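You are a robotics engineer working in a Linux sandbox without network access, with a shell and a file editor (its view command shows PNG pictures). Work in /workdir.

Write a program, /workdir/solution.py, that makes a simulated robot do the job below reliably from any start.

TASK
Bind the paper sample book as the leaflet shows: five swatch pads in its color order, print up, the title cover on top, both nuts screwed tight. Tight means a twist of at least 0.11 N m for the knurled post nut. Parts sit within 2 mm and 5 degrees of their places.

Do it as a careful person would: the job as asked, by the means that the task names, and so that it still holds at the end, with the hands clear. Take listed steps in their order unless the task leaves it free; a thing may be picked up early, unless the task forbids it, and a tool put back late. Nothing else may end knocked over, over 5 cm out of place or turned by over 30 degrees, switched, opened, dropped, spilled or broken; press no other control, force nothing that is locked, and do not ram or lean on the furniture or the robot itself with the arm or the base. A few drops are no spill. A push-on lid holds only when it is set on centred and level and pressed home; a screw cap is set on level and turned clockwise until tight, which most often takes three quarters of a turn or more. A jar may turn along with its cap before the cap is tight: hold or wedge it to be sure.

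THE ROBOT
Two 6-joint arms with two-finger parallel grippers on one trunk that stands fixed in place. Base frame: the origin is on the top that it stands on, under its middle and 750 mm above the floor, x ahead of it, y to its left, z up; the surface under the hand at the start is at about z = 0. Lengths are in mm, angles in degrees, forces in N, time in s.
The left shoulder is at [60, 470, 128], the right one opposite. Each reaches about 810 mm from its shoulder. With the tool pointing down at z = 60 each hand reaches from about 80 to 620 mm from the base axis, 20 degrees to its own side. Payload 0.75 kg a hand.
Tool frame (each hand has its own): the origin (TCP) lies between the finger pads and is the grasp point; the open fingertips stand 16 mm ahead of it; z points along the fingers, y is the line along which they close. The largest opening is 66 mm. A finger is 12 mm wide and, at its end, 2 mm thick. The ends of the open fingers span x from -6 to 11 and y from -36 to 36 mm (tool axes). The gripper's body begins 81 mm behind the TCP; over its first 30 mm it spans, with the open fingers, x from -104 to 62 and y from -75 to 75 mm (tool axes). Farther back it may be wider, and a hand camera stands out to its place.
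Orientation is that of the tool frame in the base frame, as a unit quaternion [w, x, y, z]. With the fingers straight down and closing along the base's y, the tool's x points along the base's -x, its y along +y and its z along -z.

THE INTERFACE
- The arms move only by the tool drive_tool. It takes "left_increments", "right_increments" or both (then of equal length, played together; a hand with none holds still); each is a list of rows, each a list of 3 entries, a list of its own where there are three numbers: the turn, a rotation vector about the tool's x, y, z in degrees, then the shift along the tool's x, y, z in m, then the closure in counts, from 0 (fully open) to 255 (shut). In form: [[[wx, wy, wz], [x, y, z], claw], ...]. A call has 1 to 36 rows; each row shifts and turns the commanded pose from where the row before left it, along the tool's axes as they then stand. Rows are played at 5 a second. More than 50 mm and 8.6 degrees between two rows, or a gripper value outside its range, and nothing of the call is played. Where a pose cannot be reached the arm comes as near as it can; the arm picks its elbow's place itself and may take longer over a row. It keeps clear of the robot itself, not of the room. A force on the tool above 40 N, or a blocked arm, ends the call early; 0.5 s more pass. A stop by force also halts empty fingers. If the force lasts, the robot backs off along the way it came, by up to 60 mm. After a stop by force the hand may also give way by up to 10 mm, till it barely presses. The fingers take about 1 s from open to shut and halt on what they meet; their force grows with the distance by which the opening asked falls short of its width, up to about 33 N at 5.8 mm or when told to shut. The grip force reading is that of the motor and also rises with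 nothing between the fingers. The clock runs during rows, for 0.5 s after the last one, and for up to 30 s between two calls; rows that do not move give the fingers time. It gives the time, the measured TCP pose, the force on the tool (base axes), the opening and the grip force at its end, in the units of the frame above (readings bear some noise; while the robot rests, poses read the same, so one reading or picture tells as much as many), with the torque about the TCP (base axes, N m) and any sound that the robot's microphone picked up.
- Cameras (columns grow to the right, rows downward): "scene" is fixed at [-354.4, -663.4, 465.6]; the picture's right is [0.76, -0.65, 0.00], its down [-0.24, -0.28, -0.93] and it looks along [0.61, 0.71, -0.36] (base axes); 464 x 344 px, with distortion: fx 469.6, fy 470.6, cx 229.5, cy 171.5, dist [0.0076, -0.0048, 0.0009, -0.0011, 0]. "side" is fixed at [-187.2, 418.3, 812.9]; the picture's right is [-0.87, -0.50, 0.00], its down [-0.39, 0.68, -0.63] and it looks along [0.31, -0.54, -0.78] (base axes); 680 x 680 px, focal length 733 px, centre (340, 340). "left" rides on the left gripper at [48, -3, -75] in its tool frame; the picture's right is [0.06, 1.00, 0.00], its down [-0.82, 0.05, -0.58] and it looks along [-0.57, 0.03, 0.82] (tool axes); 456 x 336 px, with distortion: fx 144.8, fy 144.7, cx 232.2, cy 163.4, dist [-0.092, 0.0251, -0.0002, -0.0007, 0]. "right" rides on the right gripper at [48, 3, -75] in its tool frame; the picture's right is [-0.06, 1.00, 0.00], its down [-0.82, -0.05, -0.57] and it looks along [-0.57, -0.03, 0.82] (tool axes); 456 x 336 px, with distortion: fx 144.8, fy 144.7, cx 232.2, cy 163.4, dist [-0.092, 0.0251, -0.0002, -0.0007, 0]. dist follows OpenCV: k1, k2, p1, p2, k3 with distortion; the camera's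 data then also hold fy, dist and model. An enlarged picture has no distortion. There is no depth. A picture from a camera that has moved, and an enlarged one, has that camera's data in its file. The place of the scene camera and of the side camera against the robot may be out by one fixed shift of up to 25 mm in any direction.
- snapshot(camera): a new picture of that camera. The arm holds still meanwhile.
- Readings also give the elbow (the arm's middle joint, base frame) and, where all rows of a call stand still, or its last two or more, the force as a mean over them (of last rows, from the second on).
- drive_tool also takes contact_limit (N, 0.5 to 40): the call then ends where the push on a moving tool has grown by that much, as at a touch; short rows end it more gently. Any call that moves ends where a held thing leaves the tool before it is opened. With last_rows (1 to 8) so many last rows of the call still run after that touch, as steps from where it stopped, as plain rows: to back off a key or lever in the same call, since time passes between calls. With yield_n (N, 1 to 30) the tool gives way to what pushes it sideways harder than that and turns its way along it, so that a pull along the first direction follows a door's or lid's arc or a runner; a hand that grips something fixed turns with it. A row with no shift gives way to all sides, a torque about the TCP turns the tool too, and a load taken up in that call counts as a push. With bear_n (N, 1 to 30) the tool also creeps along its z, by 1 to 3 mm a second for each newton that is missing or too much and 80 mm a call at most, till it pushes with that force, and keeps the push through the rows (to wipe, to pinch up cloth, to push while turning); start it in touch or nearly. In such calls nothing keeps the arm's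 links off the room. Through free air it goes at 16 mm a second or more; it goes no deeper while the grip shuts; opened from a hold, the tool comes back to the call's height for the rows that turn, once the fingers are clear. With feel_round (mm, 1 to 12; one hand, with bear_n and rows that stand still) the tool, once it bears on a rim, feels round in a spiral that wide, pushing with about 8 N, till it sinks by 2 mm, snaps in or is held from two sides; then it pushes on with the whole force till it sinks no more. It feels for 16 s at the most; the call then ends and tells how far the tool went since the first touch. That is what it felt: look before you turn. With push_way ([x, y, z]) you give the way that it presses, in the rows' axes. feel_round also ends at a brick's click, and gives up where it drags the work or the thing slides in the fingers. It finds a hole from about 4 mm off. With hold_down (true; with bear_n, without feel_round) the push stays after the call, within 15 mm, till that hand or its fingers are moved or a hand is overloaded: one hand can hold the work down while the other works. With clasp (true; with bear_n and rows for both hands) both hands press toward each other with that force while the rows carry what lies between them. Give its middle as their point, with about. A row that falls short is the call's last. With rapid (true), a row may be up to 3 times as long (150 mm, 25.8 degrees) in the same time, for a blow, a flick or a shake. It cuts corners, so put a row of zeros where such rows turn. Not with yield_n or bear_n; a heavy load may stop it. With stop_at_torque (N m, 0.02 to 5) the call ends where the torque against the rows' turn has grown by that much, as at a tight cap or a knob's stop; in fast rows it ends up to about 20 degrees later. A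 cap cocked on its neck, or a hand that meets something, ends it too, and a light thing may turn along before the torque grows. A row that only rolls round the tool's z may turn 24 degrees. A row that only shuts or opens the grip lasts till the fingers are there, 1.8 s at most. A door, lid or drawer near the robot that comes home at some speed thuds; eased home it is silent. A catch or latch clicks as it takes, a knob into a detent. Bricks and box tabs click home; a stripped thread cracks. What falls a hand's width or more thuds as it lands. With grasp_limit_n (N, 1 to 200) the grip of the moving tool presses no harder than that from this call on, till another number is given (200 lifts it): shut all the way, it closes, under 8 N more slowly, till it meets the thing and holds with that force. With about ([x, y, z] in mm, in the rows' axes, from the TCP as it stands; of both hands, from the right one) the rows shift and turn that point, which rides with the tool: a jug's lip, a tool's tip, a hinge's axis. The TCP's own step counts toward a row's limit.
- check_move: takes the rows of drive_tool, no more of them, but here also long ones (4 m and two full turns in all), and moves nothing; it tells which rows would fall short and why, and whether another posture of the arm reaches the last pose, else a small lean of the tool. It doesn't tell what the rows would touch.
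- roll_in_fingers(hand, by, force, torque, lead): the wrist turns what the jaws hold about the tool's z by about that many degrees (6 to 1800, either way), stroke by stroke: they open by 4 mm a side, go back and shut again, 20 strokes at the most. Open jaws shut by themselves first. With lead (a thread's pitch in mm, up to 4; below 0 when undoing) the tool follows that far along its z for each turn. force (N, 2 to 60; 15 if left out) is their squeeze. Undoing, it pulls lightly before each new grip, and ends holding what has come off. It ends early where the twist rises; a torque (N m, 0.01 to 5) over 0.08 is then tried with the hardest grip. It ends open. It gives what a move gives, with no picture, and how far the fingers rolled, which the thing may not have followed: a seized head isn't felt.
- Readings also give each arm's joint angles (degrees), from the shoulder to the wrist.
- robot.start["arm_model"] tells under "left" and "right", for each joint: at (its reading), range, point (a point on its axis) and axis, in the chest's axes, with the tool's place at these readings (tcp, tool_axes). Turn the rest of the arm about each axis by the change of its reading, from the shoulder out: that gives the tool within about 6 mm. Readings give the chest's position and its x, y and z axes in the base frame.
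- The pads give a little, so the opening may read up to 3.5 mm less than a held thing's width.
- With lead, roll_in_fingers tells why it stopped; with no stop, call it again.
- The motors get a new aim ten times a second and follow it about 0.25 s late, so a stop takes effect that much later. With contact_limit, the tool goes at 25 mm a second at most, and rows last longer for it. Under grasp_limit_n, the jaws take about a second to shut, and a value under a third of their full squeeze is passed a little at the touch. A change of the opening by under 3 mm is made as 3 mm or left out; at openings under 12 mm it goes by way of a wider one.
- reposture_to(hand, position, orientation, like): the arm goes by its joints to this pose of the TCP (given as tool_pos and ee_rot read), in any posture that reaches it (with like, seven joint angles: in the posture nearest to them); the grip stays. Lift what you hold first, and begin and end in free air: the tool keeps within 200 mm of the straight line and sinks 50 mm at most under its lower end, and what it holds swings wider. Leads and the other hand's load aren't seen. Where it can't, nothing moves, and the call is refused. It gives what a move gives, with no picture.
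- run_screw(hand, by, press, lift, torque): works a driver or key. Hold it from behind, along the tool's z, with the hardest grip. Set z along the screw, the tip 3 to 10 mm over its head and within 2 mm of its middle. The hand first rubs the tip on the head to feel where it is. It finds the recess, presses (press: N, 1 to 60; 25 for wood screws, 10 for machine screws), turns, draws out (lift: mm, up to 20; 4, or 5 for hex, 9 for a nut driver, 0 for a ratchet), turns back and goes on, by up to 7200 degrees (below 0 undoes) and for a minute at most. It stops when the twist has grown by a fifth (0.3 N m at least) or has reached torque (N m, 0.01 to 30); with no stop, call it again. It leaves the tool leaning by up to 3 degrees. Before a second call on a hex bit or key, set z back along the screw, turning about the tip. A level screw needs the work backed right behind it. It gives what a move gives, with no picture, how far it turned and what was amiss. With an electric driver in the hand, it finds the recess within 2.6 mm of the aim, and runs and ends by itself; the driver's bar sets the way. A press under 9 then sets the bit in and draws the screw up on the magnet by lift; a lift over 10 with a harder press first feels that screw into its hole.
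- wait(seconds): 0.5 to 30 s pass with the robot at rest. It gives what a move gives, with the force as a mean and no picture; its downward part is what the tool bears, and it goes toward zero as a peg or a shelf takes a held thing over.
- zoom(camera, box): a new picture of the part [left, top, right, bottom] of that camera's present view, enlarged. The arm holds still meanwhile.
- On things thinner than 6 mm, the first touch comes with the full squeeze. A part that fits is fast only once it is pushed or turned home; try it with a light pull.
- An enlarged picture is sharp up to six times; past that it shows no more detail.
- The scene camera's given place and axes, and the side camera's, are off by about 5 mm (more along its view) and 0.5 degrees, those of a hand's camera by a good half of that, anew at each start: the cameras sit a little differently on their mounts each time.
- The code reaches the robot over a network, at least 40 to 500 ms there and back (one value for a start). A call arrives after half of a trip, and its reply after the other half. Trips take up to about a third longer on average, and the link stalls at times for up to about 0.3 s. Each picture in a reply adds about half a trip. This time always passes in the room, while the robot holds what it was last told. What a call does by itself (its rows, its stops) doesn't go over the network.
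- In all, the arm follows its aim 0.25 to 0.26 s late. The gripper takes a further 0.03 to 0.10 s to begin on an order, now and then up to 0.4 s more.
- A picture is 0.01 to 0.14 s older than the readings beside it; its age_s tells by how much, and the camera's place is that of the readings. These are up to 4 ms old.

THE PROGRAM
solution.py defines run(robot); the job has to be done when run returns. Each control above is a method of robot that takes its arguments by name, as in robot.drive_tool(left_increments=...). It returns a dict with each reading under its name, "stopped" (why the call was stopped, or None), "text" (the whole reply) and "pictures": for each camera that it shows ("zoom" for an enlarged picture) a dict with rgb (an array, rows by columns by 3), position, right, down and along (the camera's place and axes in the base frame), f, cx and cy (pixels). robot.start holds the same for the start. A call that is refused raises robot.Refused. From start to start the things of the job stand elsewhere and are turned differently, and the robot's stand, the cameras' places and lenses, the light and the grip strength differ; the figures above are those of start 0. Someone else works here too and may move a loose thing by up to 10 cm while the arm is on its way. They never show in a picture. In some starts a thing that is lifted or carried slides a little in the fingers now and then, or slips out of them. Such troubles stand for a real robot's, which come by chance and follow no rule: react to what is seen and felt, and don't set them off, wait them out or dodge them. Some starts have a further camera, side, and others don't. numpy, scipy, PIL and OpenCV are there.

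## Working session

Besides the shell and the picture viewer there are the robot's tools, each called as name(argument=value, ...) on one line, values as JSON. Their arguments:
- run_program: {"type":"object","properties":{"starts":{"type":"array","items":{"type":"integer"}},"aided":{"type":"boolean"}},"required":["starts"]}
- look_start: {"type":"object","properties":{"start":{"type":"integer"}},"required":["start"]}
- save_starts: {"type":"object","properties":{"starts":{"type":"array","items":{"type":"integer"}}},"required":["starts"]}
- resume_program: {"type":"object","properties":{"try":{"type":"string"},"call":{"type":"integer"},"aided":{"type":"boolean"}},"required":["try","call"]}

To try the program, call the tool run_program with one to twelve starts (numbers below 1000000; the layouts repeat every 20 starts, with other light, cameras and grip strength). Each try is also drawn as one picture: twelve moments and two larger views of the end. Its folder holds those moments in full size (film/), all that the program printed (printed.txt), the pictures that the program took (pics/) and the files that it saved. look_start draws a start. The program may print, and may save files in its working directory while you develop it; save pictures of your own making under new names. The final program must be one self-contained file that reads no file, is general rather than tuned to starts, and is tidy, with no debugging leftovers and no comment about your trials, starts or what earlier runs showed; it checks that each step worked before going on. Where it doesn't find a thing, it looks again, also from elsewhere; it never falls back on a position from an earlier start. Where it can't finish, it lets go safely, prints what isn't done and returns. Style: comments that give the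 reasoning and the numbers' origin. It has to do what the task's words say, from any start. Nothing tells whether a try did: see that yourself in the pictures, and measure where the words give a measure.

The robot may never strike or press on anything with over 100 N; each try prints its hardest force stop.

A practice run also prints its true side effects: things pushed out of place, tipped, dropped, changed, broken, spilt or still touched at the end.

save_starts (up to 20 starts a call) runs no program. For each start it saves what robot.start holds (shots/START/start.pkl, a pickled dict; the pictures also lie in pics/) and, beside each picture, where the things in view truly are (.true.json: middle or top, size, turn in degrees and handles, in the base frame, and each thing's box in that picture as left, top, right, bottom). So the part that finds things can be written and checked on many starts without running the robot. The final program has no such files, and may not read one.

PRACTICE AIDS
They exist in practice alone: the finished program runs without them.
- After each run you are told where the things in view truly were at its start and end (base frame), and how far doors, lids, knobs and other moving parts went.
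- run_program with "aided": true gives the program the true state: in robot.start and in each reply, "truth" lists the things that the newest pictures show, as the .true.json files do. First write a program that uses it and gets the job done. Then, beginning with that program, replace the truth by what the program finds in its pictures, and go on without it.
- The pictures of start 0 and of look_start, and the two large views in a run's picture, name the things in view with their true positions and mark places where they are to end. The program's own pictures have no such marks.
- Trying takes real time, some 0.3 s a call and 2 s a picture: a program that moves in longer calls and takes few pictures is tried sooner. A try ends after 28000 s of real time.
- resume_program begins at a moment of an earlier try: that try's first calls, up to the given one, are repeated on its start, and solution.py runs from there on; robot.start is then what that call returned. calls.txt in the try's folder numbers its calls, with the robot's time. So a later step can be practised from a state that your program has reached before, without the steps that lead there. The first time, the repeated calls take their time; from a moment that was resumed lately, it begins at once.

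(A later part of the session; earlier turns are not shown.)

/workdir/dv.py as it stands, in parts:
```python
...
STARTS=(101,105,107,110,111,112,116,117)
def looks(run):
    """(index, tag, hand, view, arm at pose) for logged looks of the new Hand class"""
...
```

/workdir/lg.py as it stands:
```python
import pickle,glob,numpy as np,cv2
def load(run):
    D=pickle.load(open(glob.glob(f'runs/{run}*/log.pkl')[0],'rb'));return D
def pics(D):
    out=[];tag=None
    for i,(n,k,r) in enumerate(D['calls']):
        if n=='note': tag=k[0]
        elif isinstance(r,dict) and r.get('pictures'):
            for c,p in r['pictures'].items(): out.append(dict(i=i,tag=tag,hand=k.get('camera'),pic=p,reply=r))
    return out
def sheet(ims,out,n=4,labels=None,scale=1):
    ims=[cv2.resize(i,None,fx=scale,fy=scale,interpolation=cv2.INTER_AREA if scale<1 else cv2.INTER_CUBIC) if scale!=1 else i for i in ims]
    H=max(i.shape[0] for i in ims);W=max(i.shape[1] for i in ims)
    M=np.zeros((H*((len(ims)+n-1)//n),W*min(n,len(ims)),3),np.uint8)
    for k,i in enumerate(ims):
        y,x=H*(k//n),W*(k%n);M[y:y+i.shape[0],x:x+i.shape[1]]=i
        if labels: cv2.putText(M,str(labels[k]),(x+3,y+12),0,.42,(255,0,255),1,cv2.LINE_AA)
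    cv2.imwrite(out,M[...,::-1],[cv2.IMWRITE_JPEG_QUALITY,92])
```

```bash
cd /workdir && cat dv.py; cat t1.py; cat st.py; cat t13.py; ls runs; cat runs/018_start5/trace.txt | tail -70 | cut -c1-220
```

```text
from lg import *
import os
np.set_printoptions(suppress=True,precision=2,linewidth=200)
for f in ('a_geom','b_arm','c_see'): exec(open(f'src/{f}.py').read())
def camera(p): return pose(p['position'],Rotation.from_matrix(np.array([p['right'],p['down'],p['along']]).T).as_matrix())
class FakeRobot:
    def __init__(s,start): s.start=start
def mount_of(st,h):
    w,x,y,z=st[h+'_ee_rot'];return inverse(pose(st[h+'_tool_pos'],Rotation.from_quat([x,y,z,w]).as_matrix()))@camera(st['pictures'][h])
def draw(view,outlines,T,im=None,s=2,col=(0,255,0)):
    if im is None:
        im=cv2.resize(view.rgb.astype(np.uint8),None,fx=s,fy=s,interpolation=cv2.INTER_CUBIC)
        m=cv2.resize(view.hidden,None,fx=s,fy=s,interpolation=cv2.INTER_NEAREST)>0;im[m]=im[m]//2+np.uint8([0,40,60])
    for o in outlines:
        p,n=o.samples(view,T)
        for u in view.project(apply(T,p)):
            if abs(u).max()<3000: cv2.circle(im,tuple(np.round(((u+.5)*s-.5)*8).astype(int).tolist()),6,col,-1,cv2.LINE_AA,3)
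    return im
STARTS=(101,105,107,110,111,112,116,117)
def looks(run):
    """(index, tag, hand, view, arm at pose) for logged looks of the new Hand class"""
    D=load(run);out=[];A={h:Arm(FakeRobot(D['start']),h) for h in('left','right')}
    for i,(n,k,r) in enumerate(D['calls']):
        if n=='zoom':
            note=D['calls'][i-1][1];a=A[k['camera']];tag,q,bend,mount,width=note[:5];a.bend=bend
            at=a.forward(q);v=View(r['pictures']['zoom'],at@mount)
            for f in fingers(width-3): v.hide(apply(at,f.corners+[1.5,0,1.5]))
            out.append(dict(i=i,tag=tag,hand=a.hand,v=v,at=at,q=q,bend=bend,mount=mount,width=width,pic=r['pictures']['zoom']))
    return {o['i']:o for o in out}
def crop(v,point,r=24,s=10,raw=None):
    u=np.round(v.project(point)).astype(int);im=cv2.copyMakeBorder((v.rgb if raw is None else raw).astype(np.uint8),200,200,200,200,0)
    im=cv2.resize(im[u[1]+200-r:u[1]+200+r,u[0]+200-r:u[0]+200+r],None,fx=s,fy=s,interpolation=cv2.INTER_CUBIC)
    def put(outs,T,col=(0,255,0)):
        for o in outs:
            for w in v.project(apply(T,o.samples(v,T)[0])):
                cv2.circle(im,tuple(np.round((w-u+r+.5)*s-.5).astype(int).tolist()),2,col,-1,cv2.LINE_AA)
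    return im,put
def P(*a): print(*[np.round(x,2) if isinstance(x,(np.ndarray,float,np.floating)) else x for x in a])
from dv import *
import sys
D=load(sys.argv[1])
P=pics(D)
if len(sys.argv)>2: P=[p for p in P if eval(sys.argv[2],dict(i=p['i'],t=p['tag'],h=p['hand']))]
sheet([p['pic']['rgb'] for p in P],'v/t1.jpg',4 if len(P)<=16 else 6,[p['hand'][0]+' '+str(p['tag'])+' %d'%p['i'] for p in P],1 if len(P)<=16 else .66)
from lg import *
import sys
for run in sys.argv[1:]:
  D=load(run)
  for i,(n,k,r) in enumerate(D['calls']):
    if isinstance(r,dict) and r.get('stopped'): print(run,i,n,{a:b for a,b in k.items() if 'incr' not in a},r['stopped'])
from dv import *
import json
for s in range(20):
    st=pickle.load(open(f'shots/{s}/start.pkl','rb'));A={h:Arm(FakeRobot(st),h) for h in('left','right')}
    T={}
    for f in glob.glob(f'shots/{s}/pics/*true.json'):
        d=json.load(open(f))
        for t in (d if isinstance(d,list) else d['things']): T[t['name']+(str(t['centre']) if 'nut' in t['name'] else '')]=t
    b=T['back cover'];B=pose((*b['centre'][:2],0),(0,0,b['yaw']));out=[]
    def re(p,h): return ''.join(h[0] if A[h].reaches(pointing_down(p,y),pointing_down(p+np.array([0,0,60]),y)) else '-' for y in(3,183))
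    for n,t in T.items():
        if 'nut' in n:
            c=np.array(t['centre']);out.append('%s%s obj %s %s %s'%(c.astype(int),'L' if t.get('tilt',0)>20 else ' ',apply(inverse(B),c)[:2].astype(int),re(c+[0,0,12],'left'),re(c+[0,0,12],'right')))
    posts=[re(apply(B,h)+[0,0,82],'left')+re(apply(B,h)+[0,0,82],'right') for h in HOLES]
    print(s,b['centre'][:2],'board',apply(inverse(B),T['sample book board']['centre'])[:2].round(),posts,' | '.join(out), st['left_tool_pos'],st['right_tool_pos'])
print(A['left'].limits.T,A['right'].limits.T)
002_start5
003_start12
004_start0
005_start0
006_start0
007_start6
008_start101
008_start105
008_start107
008_start110
008_start111
008_start112
008_start116
008_start117
009_start5
010_start101
010_start5
011_start5
012_start5
013_start111
013_start5
014_start111
014_start5
015_start111
016_start111
016_start5
016_start6
017_start5
017_start6
018_start111
018_start5
019_start2
 628   roll 4 3.99 lag 0.46 M [0.01, 0.09, 0.04] [-0.6  0.3 -0.2] 0.0 3.2 [-2.27 -0.53 13.67] []
 629   roll 4 3.41 lag 1.05 M [0.15, -0.13, 0.03] [-3.2 -3.4 -0.8] 0.0 3.7 [-3.07 -0.33 13.87] []
 633   end 0.57 [-0.59 -2.49 -8.47] [ 0.84  1.33 15.04] 1.45
 645   post 1.0 [-3.98  0.42  0.19] [-1.54  1.57]
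 652    nutfits [0.83, 0.26, 0.29, 0.22, 0.11, 0.19, 0.27, 0.83, 0.28, 0.29, 0.27, 0.19, 0.22, 0.32]
 652   nut [ 127.03 -160.11   19.54] [-0.01  0.    1.  ]
 657     hover 2 0.73 -0.02
 659   grip 16.9 [ 1.19 -0.72 10.05]
 664   heldnut 0.84 [-0.25 -2.67 21.52] [ 0.98 -0.17  9.99] 0.66
 667     hover 2 0.55 -0.7
 670   tip [ 0.3  -0.01  0.  ]
 684     hover 12 0.53 -1.39
 685   sunk [-0.07  0.5  -3.89 -0.13 -0.28  0.14] [-0.9 -5.2  2.5]
 686   shaken [ 0.13  1.1  -5.79  0.27 -0.03 -0.01] [-1.4 -3.1  4.9]
 689   onpost 0.52 [-0.89  0.18 -4.29] [ 1.15 -0.2   8.49] 0.74
 690   roll 120 119.49 lag 0.79 M [-0.21, 0.05, 0.04] [2.  4.4 7. ] 16.7 22.2 [ 0.59  0.88 10.4 ] []
 694   turned 0.6 [-1.6  -0.82 -4.07] [1.7  0.62 4.47] 0.54
 698   open 0.61 [-0.51  0.35 -3.95] [ 0.1  -0.25  4.46] 0.16
 701     hover 2 0.32 -0.4
 703   roll 150 149.56 lag 0.72 M [0.29, -0.07, 0.02] [-3.3 -6.5 -0.7] 17.1 16.0 [ 0.29  0.08 11.2 ] []
 708   open 0.34 [0.75 1.88 8.18] [ 1.63 -0.89 -3.28] 2.87
 716     hover 7 0.74 0.2
 718   roll 150 149.19 lag 1.23 M [-0.12, 0.18, 0.04] [-0.4  1.3 -0.5] 16.1 14.9 [ 0.29  0.28 11.7 ] []
 723   open 0.34 [1.12 2.45 7.62] [-0.14  0.31 -3.21] 2.24
 724     hover 0 0.53 0.1
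 726   roll 150 149.62 lag 0.89 M [0.07, 0.02, 0.08] [-1.5 -0.7 -0.1] 15.9 15.6 [ 1.19 -0.42 11.4 ] []
 731   open 0.34 [1.07 2.15 7.12] [ 0.49  0.37 -2.61] 2.09
 732     hover 0 0.88 0.2
 734   roll 150 149.22 lag 0.92 M [0.13, 0.05, 0.05] [-0.8  0.3  0.2] 17.1 15.9 [ 1.99 -0.02 11.1 ] []
 739   open 0.32 [0.66 2.56 7.5 ] [-0.09  0.31 -3.1 ] 1.31
 740     hover 0 0.47 0.1
 742   roll 150 149.21 lag 1.02 M [0.14, 0.05, -0.01] [-1.  -0.9 -0.2] 16.9 15.6 [ 1.69  0.08 10.9 ] []
 747   open 0.32 [0.6  2.53 6.8 ] [ 0.04  0.22 -2.8 ] 1.31
 748     hover 0 0.43 -0.3
 750   roll 150 149.37 lag 1.02 M [0.0, 0.15, 0.01] [2.4 4.9 0.2] 15.9 16.2 [ 1.49  0.48 10.7 ] []
 755   open 0.35 [0.29 2.25 6.52] [-0.31 -0.27 -2.42] 1.38
 756     hover 0 0.34 -0.2
 758   roll 150 149.1 lag 1.19 M [-0.07, 0.13, 0.03] [-0.7  1.3  0.8] 17.1 15.9 [ 0.79 -0.12 11.1 ] []
 763   open 0.31 [1.2  2.46 6.23] [ 0.25  0.77 -2.33] 1.43
 768     hover 4 0.77 -0.6
 770   roll 150 149.12 lag 1.16 M [-0.15, -0.01, 0.04] [0.4 4.6 0.1] 16.6 15.6 [ 0.09 -0.02 10.5 ] []
 775   open 0.38 [1.17 2.55 5.83] [-1.   -0.21 -2.82] 1.72
 777     hover 1 0.28 -1.3
 779   roll 150 149.6 lag 1.08 M [-0.09, 0.09, 0.03] [-0.4  2.3  0.9] 15.9 16.3 [ 1.09 -0.32 10.1 ] []
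 784   open 0.34 [1.25 2.6  5.55] [-0.46  0.3  -2.65] 1.36
 785     hover 0 0.48 -1.4
 787   roll 150 149.58 lag 0.82 M [-0.16, 0.15, 0.02] [ 0.   2.5 -1.1] 17.1 15.8 [ 1.19 -0.32  9.9 ] []
 792   open 0.36 [1.16 2.6  4.97] [-0.89  0.25 -2.86] 2.13
 797     hover 4 1.04 0.1
 799   roll 150 149.21 lag 1.16 M [0.13, -0.05, 0.06] [-0.1 -1.4  0.2] 17.2 15.9 [ 1.99 -0.52 11.4 ] []
 804   open 0.34 [0.82 2.29 4.7 ] [ 0.15 -0.1  -0.3 ] 1.89
 805     hover 0 0.21 0.1
 807   roll 150 149.35 lag 1.02 M [0.15, -0.06, 0.04] [-1.4 -1.7 -0.5] 16.9 15.7 [ 1.79 -0.12 11.4 ] []
 812   open 0.32 [0.56 2.47 4.35] [-0.52  0.28  0.35] 1.13
 813     hover 0 0.65 0.4
 815   roll 150 149.23 lag 1.09 M [0.03, 0.07, 0.02] [-1.7  0.1 -0.2] 17.3 15.9 [ 1.39  0.18 11.5 ] []
 820   open 0.35 [0.68 2.49 4.16] [0.47 0.55 0.84] 1.6
 821     hover 0 0.75 0.7
 823   roll 150 148.86 lag 1.38 M [0.06, 0.06, 0.11] [-2.1 -0.9  0.1] 17.3 16.8 [-0.11  0.68 11.9 ] []
 828   open 0.34 [0.89 2.41 4.06] [0.79 0.58 0.84] 1.66
 831     hover 2 0.17 1.9
 833   STOP stopped in row 4 (right hand): the torque grew by the amount asked; the commanded pose is now the measured one
 833   roll 150 24.22 lag 0.0 M [0.16, -0.11, -0.07] [-0.7 -3.3  0. ] 16.9 15.1 [ 2.39 -2.02 13.2 ] []
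 834   roll 4 2.97 lag 1.03 M [0.13, -0.08, 0.08] [-0.5 -2.5  0.7] 16.5 15.7 [ 2.29 -2.42 13.2 ] []
 835   roll 4 3.99 lag 1.04 M [0.12, -0.09, 0.11] [-2.9 -6.9  0.3] 16.3 15.3 [ 2.19 -3.22 13.  ] []
 836   roll 4 3.95 lag 1.08 M [-0.08, 0.11, 0.06] [-1.4 -1.8  7.8] 16.1 15.1 [ 1.79 -3.52 12.9 ] []
 837   roll 4 3.73 lag 1.35 M [0.09, 0.03, 0.13] [-2.3 -6.7  6.1] 15.9 15.6 [ 1.39 -3.62 12.7 ] []
 838   roll 4 3.71 lag 1.64 M [0.11, -0.04, 0.17] [-2.8 -5.8  5.5] 15.8 15.8 [ 1.19 -3.62 12.7 ] []
 839   roll 4 4.57 lag 1.08 M [0.02, 0.1, 0.07] [-0.3 -4.6  6.5] 15.1 16.4 [ 0.79 -3.72 12.6 ] []
 843   end 0.38 [-0.49  1.56  4.25] [-3.35  0.86  1.6 ] 1.66
```

View /workdir/start0/pics/000_side.png

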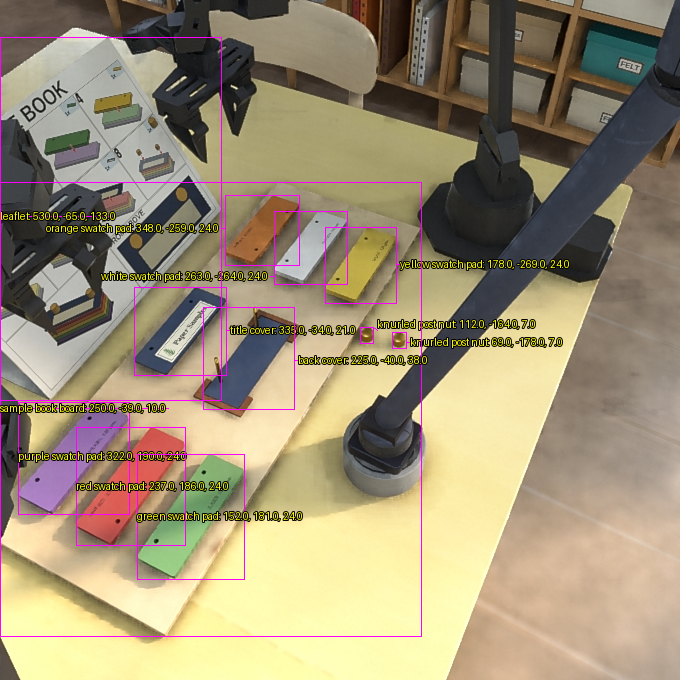

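```bash
cd /workdir && cat lg.py; cat src/x2.py | head -60; python3 - <<'E'
from dv import *
ims=[];lab=[]
for s in STARTS:
    D=load(f'008_start{s}')
    for p in pics(D):
        if p['tag'] and 'leaf' in str(p['tag']): ims.append(p['pic']['rgb']);lab.append(f"{s} {p['hand']} {p['tag']} {p['i']}")
print(len(ims),ims[0].shape)
sheet(ims[:16],'v/t1.jpg',4,lab,1)
E
```

```text
import pickle,glob,numpy as np,cv2
def load(run):
    D=pickle.load(open(glob.glob(f'runs/{run}*/log.pkl')[0],'rb'));return D
def pics(D):
    out=[];tag=None
    for i,(n,k,r) in enumerate(D['calls']):
        if n=='note': tag=k[0]
        elif isinstance(r,dict) and r.get('pictures'):
            for c,p in r['pictures'].items(): out.append(dict(i=i,tag=tag,hand=k.get('camera'),pic=p,reply=r))
    return out
def sheet(ims,out,n=4,labels=None,scale=1):
    ims=[cv2.resize(i,None,fx=scale,fy=scale,interpolation=cv2.INTER_AREA if scale<1 else cv2.INTER_CUBIC) if scale!=1 else i for i in ims]
    H=max(i.shape[0] for i in ims);W=max(i.shape[1] for i in ims)
    M=np.zeros((H*((len(ims)+n-1)//n),W*min(n,len(ims)),3),np.uint8)
    for k,i in enumerate(ims):
        y,x=H*(k//n),W*(k%n);M[y:y+i.shape[0],x:x+i.shape[1]]=i
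        if labels: cv2.putText(M,str(labels[k]),(x+3,y+12),0,.42,(255,0,255),1,cv2.LINE_AA)
    cv2.imwrite(out,M[...,::-1],[cv2.IMWRITE_JPEG_QUALITY,92])

def P(*a): print(*[np.round(x,2) if isinstance(x,(np.ndarray,float,np.floating)) else x for x in a])
NEST=[Outline(slab((31.7,72.4,3),.3,(s*68.35,0,0)),'wood') for s in(-1,1)]
TIP=[Outline(circle(1.55),spacing=2.5),Outline(np.vstack([rod(2.5,(0,0,-7),(0,0,-1)),circle(1.55)]),spacing=3)]
def posts(a,S):
    top=S@pose((0,0,50));rays=[];sc=[]
    for hole in HOLES:
        v=a.look_closely(apply(top,hole),'post');sh,s=search(v,TIP,top@pose(hole),30);sc.append(s)
        rays.append(v.on_plane(v.project(apply(top,hole))+sh,top))
    cam=apply(inverse(top),v.camera[:3,3])
    tips=cam+(np.array(rays)-cam)*96/np.linalg.norm(rays[0]-rays[1])
    d=tips[0]-tips[1];T=pose(tips.mean(0),(0,0,np.degrees(np.arctan2(d[1],d[0]))))@pose(-HOLES.mean(0))
    P('  posts',np.array(sc),difference(T,np.eye(4)))
    return top@T@pose((0,0,-50))
def run(robot):
    np.set_printoptions(suppress=True,linewidth=200)
    H={h:Hand(robot,h) for h in('left','right')}
    truth={}
    for t in robot.start['truth']: truth.setdefault(t['name'],[]).append(t)
    def tp(n,z=None):
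        t=truth[n][0];return pose((*t['centre'][:2],z or t['foot_top_z'][1]),(0,0,t['yaw']))
    for a in H.values(): a.move(pointing_down([270,a.side*270,230],a.side*90));a.look(tag='survey')
    back=Part('back','navy',COVER);back.body=NEST;top=back;low=0
    S={h:tp('back cover',15) for h in H}
    last=None
    for name,h in(('purple','left'),('green','left'),('yellow','right'),('orange','right'),('red','left'),('title','right' if S['left'][1,3]<-15 else 'left')):
        a=H[h]
        if last and last is not a: last.move(pointing_down([270,last.side*270,230],last.side*90))
        last=a
        part=Part(name,'navy',COVER) if name=='title' else Part(name,name,PAD)
        G=pose((0,0,-8+16),(0,0,180 if a.side>0 else 0))@pose((-2.5,0,0),(180,0,0))   # tool in part frame
        def hoverpose(): return S[h]@pose((0,0,50+5+part.thickness))@G
        a.move(raised(hoverpose(),30))
        for k in range(3):
            if k: a.hover(raised(hoverpose(),-5),5,np.zeros((1,3)),2)
            v=a.look(tag='stack')
            g=S[h]@pose((0,0,low))
            if k==0 and name in('purple','yellow'):
                g2=min(patches(v,top.colour,g[2,3],1500),key=lambda x:np.linalg.norm(x[0][:2,3]-g[:2,3]))[0]
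                g=g2 if abs(turn_of(inverse(g)@g2)[2])<90 else g2@pose(turn=(0,0,180))
            f=Fit(v,top.body,g,[15,15,15,5,5,10])
            X=inverse(a.at)@f.T;a.level(X);new=a.at@X@pose((0,0,-low))
            P(name,'stack',f.share,difference(new,S[h]),a.bend[3:5]);S[h]=new
            if k: break
        S[h]=posts(a,S[h])
        Sq,SX,Sb=a.q.copy(),inverse(a.at)@S[h],a.bend.copy()
        a.move(raised(a.at,35))
        T=tp('title cover' if name=='title' else name+' swatch pad')
        for k in range(2):
            if k==0: a.move(raised(T@G,90))
            a.move(raised(T@G,50))
            v=a.look(tag='part')
            g=min(patches(v,part.colour,T[2,3],1500),key=lambda x:np.linalg.norm(x[0][:2,3]-T[:2,3]))[0]
            if abs(turn_of(inverse(T)@g)[2])>90: g=g@pose(turn=(0,0,180))
            f=Fit(v,part.body,g,[15,15,15,5,5,10]);f=Fit(v,part.body+part.holes,f.T,[3]*6,(4,2.5,2.5))
            X=inverse(a.at)@f.T;a.level(X);new=a.at@X
            d=difference(new,T);P('  part',f.share,d,a.bend[3:5]);T=new
            if np.linalg.norm(d[:2])<12: break
        a.sink(a.hover(T@G,14,np.array([[48.,0,0],[-48,0,0]]),1.2))
        P('  at grip',difference(a.at,T@G))
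16 (334, 456, 3)
```

View /workdir/v/t1.jpg

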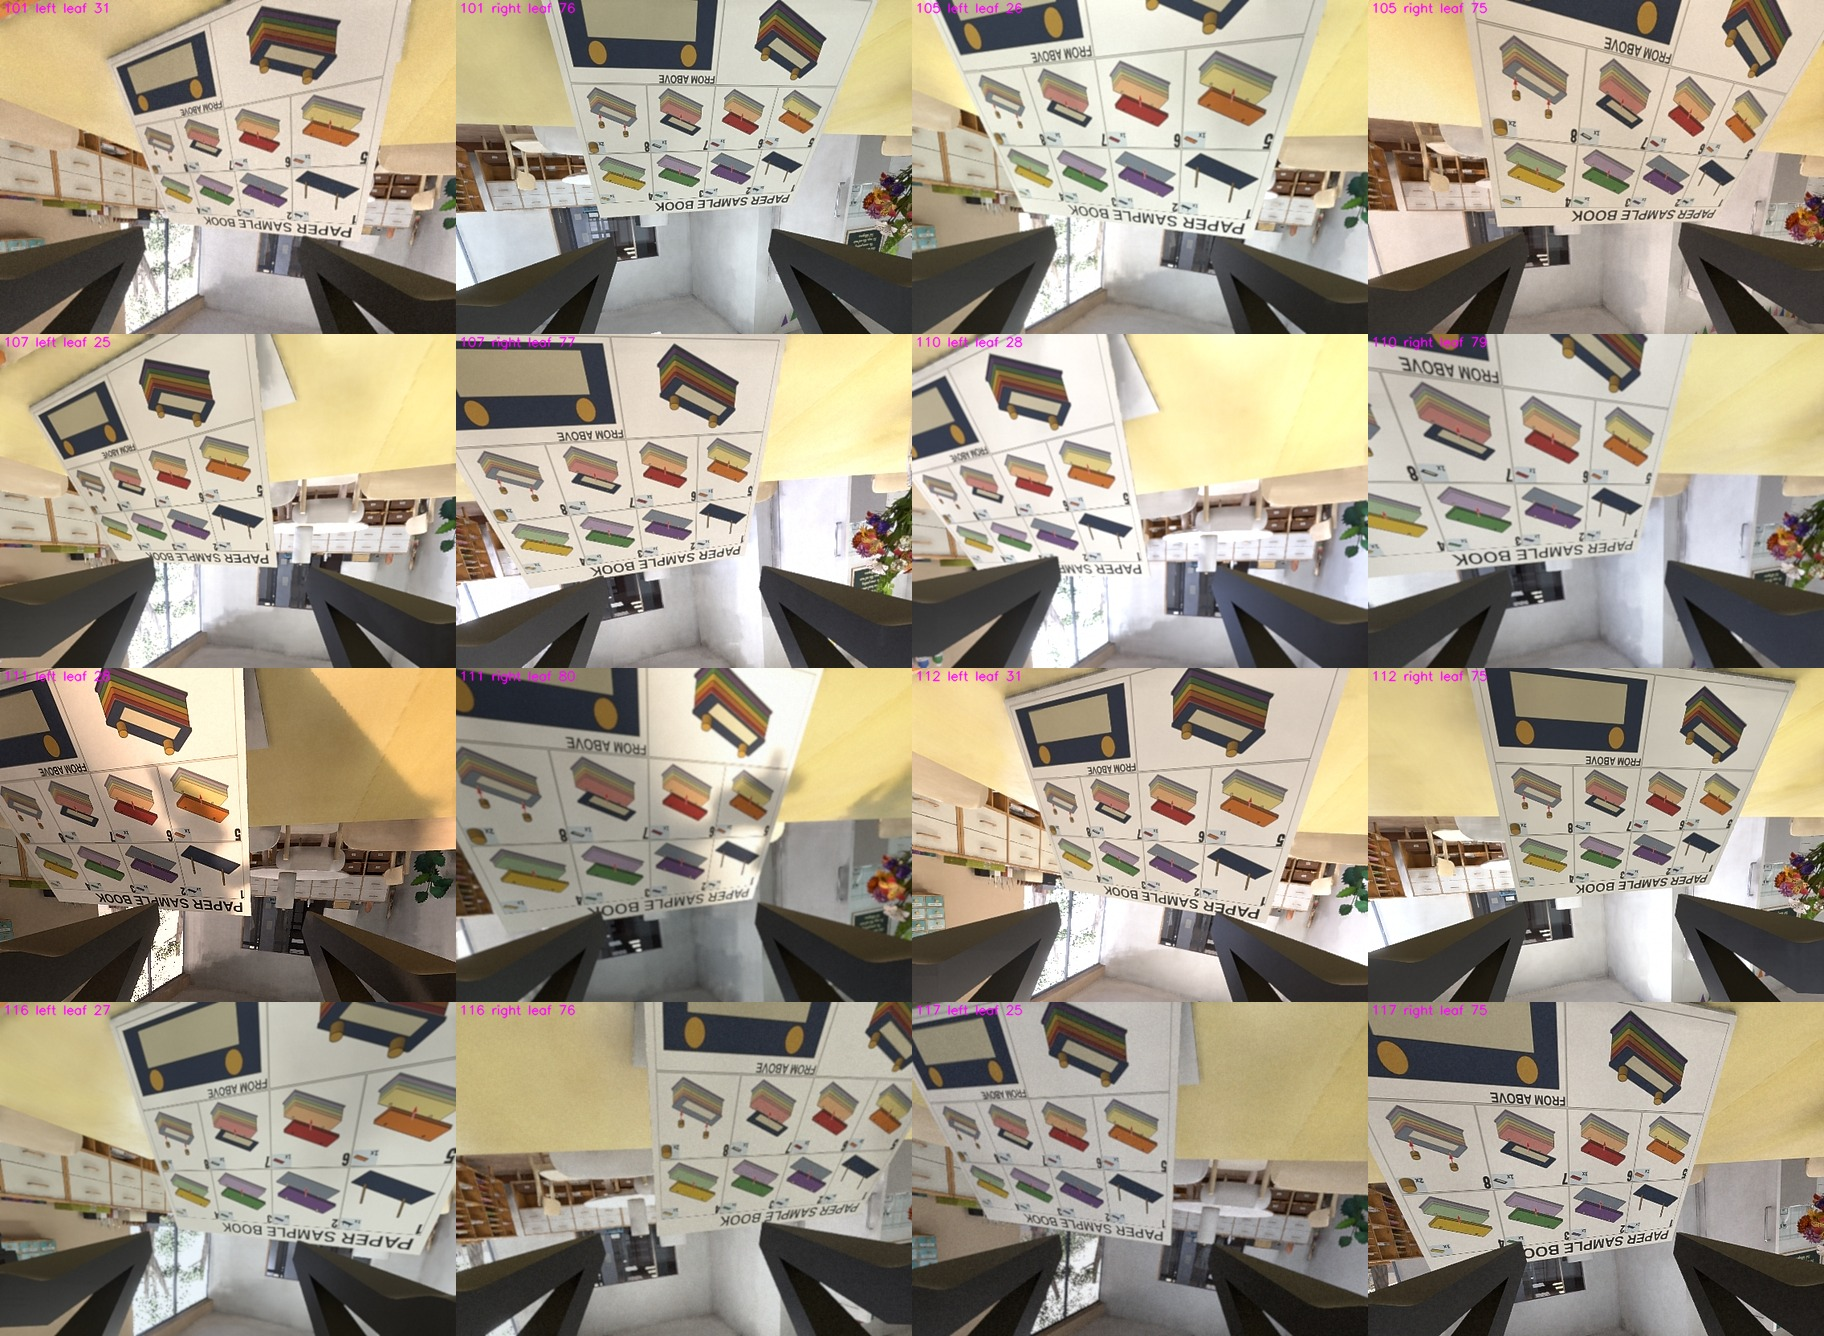

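```bash
cd /workdir && cat src/x3.py src/x4.py | head -70; ls start0/pics; python3 - <<'E'
import json
d=json.load(open('/workdir/shots/0/pics/000_side.true.json'))
for t in (d if isinstance(d,list) else d['things']): print({k:v for k,v in t.items() if k!='box'})
E
```

```text
def P(*a): print(*[np.round(x,2) if isinstance(x,(np.ndarray,float)) else x for x in a])
def run(robot):
    H={h:Hand(robot,h) for h in('left','right')}
    t=[t for t in robot.start['truth'] if t['name']=='back cover'][0]
    for a in H.values(): a.move(pointing_down([270,a.side*270,230],a.side*90));a.look(tag='survey')
    top=Part('back','navy',COVER)
    for a in H.values():
        S=pose((*t['centre'][:2],15),(0,0,t['yaw']))
        G=pose((0,0,-8+16),(0,0,180 if a.side>0 else 0))@pose((-2.5,0,0),(180,0,0))
        for k in range(2):
            a.move(S@pose((0,0,63+(30 if k==0 else 0)))@G)
            v=a.look(tag='stack')
            g2=min(patches(v,top.colour,15,1500),key=lambda x:np.linalg.norm(x[0][:2,3]-S[:2,3]))[0]
            g=g2 if abs(turn_of(inverse(S)@g2)[2])<90 else g2@pose(turn=(0,0,180))
            X=inverse(a.at)@Fit(v,top.body,g,[15,15,15,5,5,10]).T;a.level(X);S=a.at@X
        for hole in HOLES: a.look_closely(apply(S,hole+[0,0,44]),'post')
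        a.move(raised(a.at,50))
        a.move(a.at@pose((0,0,0)))
        if a.side<0:
            a.move(pointing_down(apply(S,[40,-10,62]),183));a.look(tag='side');a.look_closely(apply(S,HOLES[0]+[0,0,40]),'post side')
            a.move(raised(a.at,50))
        a.move(pointing_down([270,a.side*270,230],a.side*90))
MODE='grip';FORCE=25
def pick(hand,part,T,G):
    for k in range(5):
        hand.travel(raised(T@G,52))
        view=hand.look(tag='part')
        new,sure=find_part(view,part,T[2,3])
        if new is None: raise Trouble('lost')
        if sure: new=hand.levelled(Fit(view,part.body+part.holes,new,[3]*6,(4,2.5,2.5)).T)
        d=difference(new,T);T=new;P('  part',d,sure)
        if sure and np.linalg.norm(d[:2])<14 and abs(d[5])<10: break
    hand.sink(hand.hover(T@G,14,np.array([[48.,0,0],[-48,0,0]]),1.5))
    hand.grip(0,FORCE);held=inverse(hand.at)@T;P('  grip',difference(hand.at,T@G),hand.reply[hand.hand+'_grip_force'],hand.width)
    hand.move(raised(hand.at,hand.CLEAR-hand.at[2,3]),step=15)
    return held
def run(robot):
    H={h:Hand(robot,h) for h in('left','right')}
    truth={t['name']:t for t in robot.start['truth']}
    def tp(n,z=None):
        t=truth[n];return pose((*t['centre'][:2],z or t['foot_top_z'][1]),(0,0,t['yaw']))
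    for a in H.values(): a.park();a.look(tag='survey')
    book=Book(tp('back cover',15));last=None
    for name,h in(('purple','left'),('green','left'),('yellow','right'),('orange','right'),('red','left'),('title','right' if book.sighting[1,3]<-15 else 'left')):
        a=H[h];P(name,a.reply['clock'])
        if last is not a:
            if last: last.park()
            book.measure(a,book.look_at(a))
        last=a
        part=Part(name,'navy',COVER) if name=='title' else Part(name,name,PAD)
        held=pick(a,part,tp('title cover' if name=='title' else name+' swatch pad'),book.grasp(a))
        held=book.thread(a,part,held)
        book.lower(a,part,held)
        book.seat(a,part)
    a.park()
000_left.json
000_left.png
000_right.json
000_right.png
000_scene.json
000_scene.png
000_side.json
000_side.png
{'name': 'purple swatch pad', 'centre': [322.0, 190.0, 24.0], 'size': [146.0, 50.0, 8.0], 'yaw': -87.0, 'tilt': 0, 'foot_top_z': [20.0, 28.0]}
{'name': 'green swatch pad', 'centre': [152.0, 181.0, 24.0], 'size': [146.0, 50.0, 8.0], 'yaw': -87.0, 'tilt': 0, 'foot_top_z': [20.0, 28.0]}
{'name': 'yellow swatch pad', 'centre': [178.0, -269.0, 24.0], 'size': [146.0, 50.0, 8.0], 'yaw': -87.0, 'tilt': 0, 'foot_top_z': [20.0, 28.0]}
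{'name': 'orange swatch pad', 'centre': [348.0, -259.0, 24.0], 'size': [146.0, 50.0, 8.0], 'yaw': 93.0, 'tilt': 0, 'foot_top_z': [20.0, 28.0]}
{'name': 'red swatch pad', 'centre': [237.0, 186.0, 24.0], 'size': [146.0, 50.0, 8.0], 'yaw': 93.0, 'tilt': 0, 'foot_top_z': [20.0, 28.0]}
{'name': 'title cover', 'centre': [335.0, -34.0, 21.0], 'size': [150.0, 54.0, 3.0], 'yaw': -87.0, 'tilt': 0, 'foot_top_z': [20.0, 23.0]}
{'name': 'knurled post nut', 'centre': [69.0, -178.0, 7.0], 'size': [18.0, 18.0, 14.0], 'yaw': 37.0, 'tilt': 0, 'foot_top_z': [0.0, 14.0]}
{'name': 'knurled post nut', 'centre': [112.0, -164.0, 7.0], 'size': [18.0, 18.0, 14.0], 'yaw': -123.0, 'tilt': 0, 'foot_top_z': [0.0, 14.0]}
{'name': 'white swatch pad', 'centre': [263.0, -264.0, 24.0], 'size': [146.0, 50.0, 8.0], 'yaw': -87.0, 'tilt': 0, 'foot_top_z': [20.0, 28.0]}
{'name': 'leaflet', 'centre': [530.0, -65.0, 133.0], 'size': [420.0, 193.0, 265.0], 'yaw': -86.0, 'tilt': 0, 'foot_top_z': [0.0, 265.0]}
{'name': 'sample book board', 'centre': [250.0, -39.0, 10.0], 'size': [700.0, 260.0, 20.0], 'yaw': -87.0, 'tilt': 0, 'foot_top_z': [0.0, 20.0]}
{'name': 'back cover', 'centre': [225.0, -40.0, 38.0], 'size': [150.0, 54.0, 54.0], 'yaw': -87.0, 'tilt': 0, 'foot_top_z': [12.0, 65.0]}
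```

```bash
cd /workdir && python3 t13.py | cut -c1-200; python3 - <<'E'
from dv import *
ims=[];lab=[]
for run in('018_start5','018_start111'):
    L=looks(run);seen={}
    for i,o in L.items():
        if o['tag'] in('heldnut','onpost','turned','open','end','done','top'):
            seen[o['tag']]=seen.get(o['tag'],0)+1
            if seen[o['tag']] in ((1,) if o['tag']!='open' else (3,20)): ims.append(o['pic']['rgb']);lab.append(f"{run} {o['tag']} {i}")
sheet(ims,'v/t1.jpg',4,lab,.9)
E
```

```text
0 [225.0, -40.0] board [ 0. 25.] ['--rr', 'llrr'] [  69 -178    7]  obj [ 129 -163] -- rr | [ 112 -164    7]  obj [ 117 -119] -- rr [335.8, 113.7, 219.2] [365.0, -204.8, 220.4]
1 [275.0, 10.0] board [ 0. 25.] ['llrr', 'll--'] [138  66   7]  obj [ -63 -133] ll rr | [187   7  19]  obj [ -1 -88] ll rr [391.1, 290.3, 220.7] [289.5, -17.7, 218.7]
2 [275.0, 10.0] board [ 0. 25.] ['llrr', 'll--'] [146 -15   7]  obj [  18 -130] ll rr | [134 -68   7]  obj [  70 -144] ll rr [285.4, 210.2, 280.3] [347.7, -66.0, 219.2]
3 [225.0, 10.0] board [ 0. 25.] ['llrr', 'llrr'] [137  15  19]  obj [ -9 -87] ll rr | [ 99 -87   7]  obj [  90 -130] ll rr [314.7, 276.6, 278.4] [286.8, -42.0, 218.5]
4 [275.0, 10.0] board [ 0. 25.] ['llrr', 'll--'] [ 159 -105    7]  obj [ 108 -121] ll rr | [186 -57  19]  obj [ 62 -92] ll rr [343.4, 239.1, 221.1] [346.5, -70.6, 219.6]
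5 [225.0, -40.0] board [ 0. 25.] ['--rr', 'llrr'] [  58 -139    7]  obj [  90 -171] -- rr | [ 133 -164   19]  obj [119 -98] -- rr [336.5, 112.4, 240.8] [316.8, -158.4, 221.4]
6 [225.0, -40.0] board [ 0. 25.] ['--rr', 'llrr'] [ 109 -140    9]L obj [  93 -121] -- rr | [103 -80   7]  obj [  33 -123] ll rr [342.3, 92.9, 251.1] [354.8, -221.3, 221.1]
7 [275.0, -40.0] board [ 0. 25.] ['--rr', 'llrr'] [185 -80  19]  obj [ 35 -91] ll rr | [140 -57   7]  obj [   9 -135] ll rr [337.5, 108.5, 245.5] [332.9, -120.3, 219.8]
8 [275.0, 10.0] board [ 0. 25.] ['llrr', 'll--'] [135 -31   7]  obj [  33 -141] ll rr | [110 -98   7]  obj [  99 -170] ll rr [338.6, 246.0, 275.9] [348.6, -64.6, 219.0]
9 [275.0, 10.0] board [ 0. 25.] ['llrr', 'll--'] [134 -82   7]  obj [  84 -145] ll rr | [174   1  19]  obj [   3 -101] ll rr [296.3, 195.3, 282.3] [335.5, -112.8, 219.8]
10 [225.0, -40.0] board [ 0. 25.] ['--rr', 'llrr'] [156 -83  19]  obj [ 39 -71] ll rr | [ 140 -153   19]  obj [108 -90] -- rr [319.7, 152.6, 220.8] [326.5, -137.2, 220.4]
11 [225.0, -40.0] board [ 0. 25.] ['--rr', 'llrr'] [139 -20  19]  obj [-24 -84] ll rr | [  85 -100    7]  obj [  52 -142] ll rr [369.5, 195.7, 220.9] [317.4, -158.1, 242.4]
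12 [275.0, 10.0] board [ 0. 25.] ['llrr', 'll--'] [171  22  19]  obj [ -17 -103] ll rr | [155 -41   9]L obj [  44 -122] ll rr [294.9, 197.6, 296.0] [347.4, -67.5, 219.2]
13 [275.0, -40.0] board [ 0. 25.] ['--rr', 'llrr'] [178 -42  19]  obj [ -3 -96] ll rr | [ 110 -163    7]  obj [ 114 -171] -- rr [329.4, 130.2, 220.7] [332.2, -122.6, 220.1]
14 [275.0, 10.0] board [ 0. 25.] ['llrr', 'll--'] [148 -96   7]  obj [  99 -132] ll rr | [ 189 -100   19]  obj [105 -91] -- rr [298.5, 191.2, 285.6] [338.7, -102.6, 219.9]
15 [225.0, -40.0] board [ 0. 25.] ['--rr', 'llrr'] [ 108 -162    7]  obj [ 115 -123] -- rr | [ 89 -40   7]  obj [  -7 -135] ll rr [334.8, 115.0, 219.9] [325.5, -139.2, 220.2]
16 [225.0, -40.0] board [ 0. 25.] ['--rr', 'llrr'] [ 86 -61   7]  obj [  13 -139] ll rr | [ 112 -157    9]L obj [ 110 -118] -- rr [333.0, 120.8, 241.5] [337.6, -107.1, 219.7]
17 [225.0, -40.0] board [ 0. 25.] ['--rr', 'llrr'] [  97 -175    7]  obj [ 128 -134] -- rr | [  57 -136    7]  obj [  87 -172] -- rr [343.2, 87.9, 219.5] [296.2, -195.9, 292.8]
18 [225.0, -40.0] board [ 0. 25.] ['--rr', 'llrr'] [ 148 -156   19]  obj [111 -82] -- rr | [ 85 -65   7]  obj [  17 -141] ll rr [337.2, 111.0, 245.1] [328.1, -133.2, 221.1]
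19 [275.0, -40.0] board [ 0. 25.] ['--rr', 'llrr'] [ 120 -132    7]  obj [  83 -159] -- rr | [170   6  19]  obj [ -51 -102] ll rr [333.5, 119.0, 220.6] [315.2, -163.2, 251.5]
[[-175. -104.    2. -175. -105. -175.]
 [ 175.   70.  178.  175.  126.  175.]] [[-175. -104.    2. -175. -105. -175.]
 [ 175.   70.  178.  175.  126.  175.]]
```

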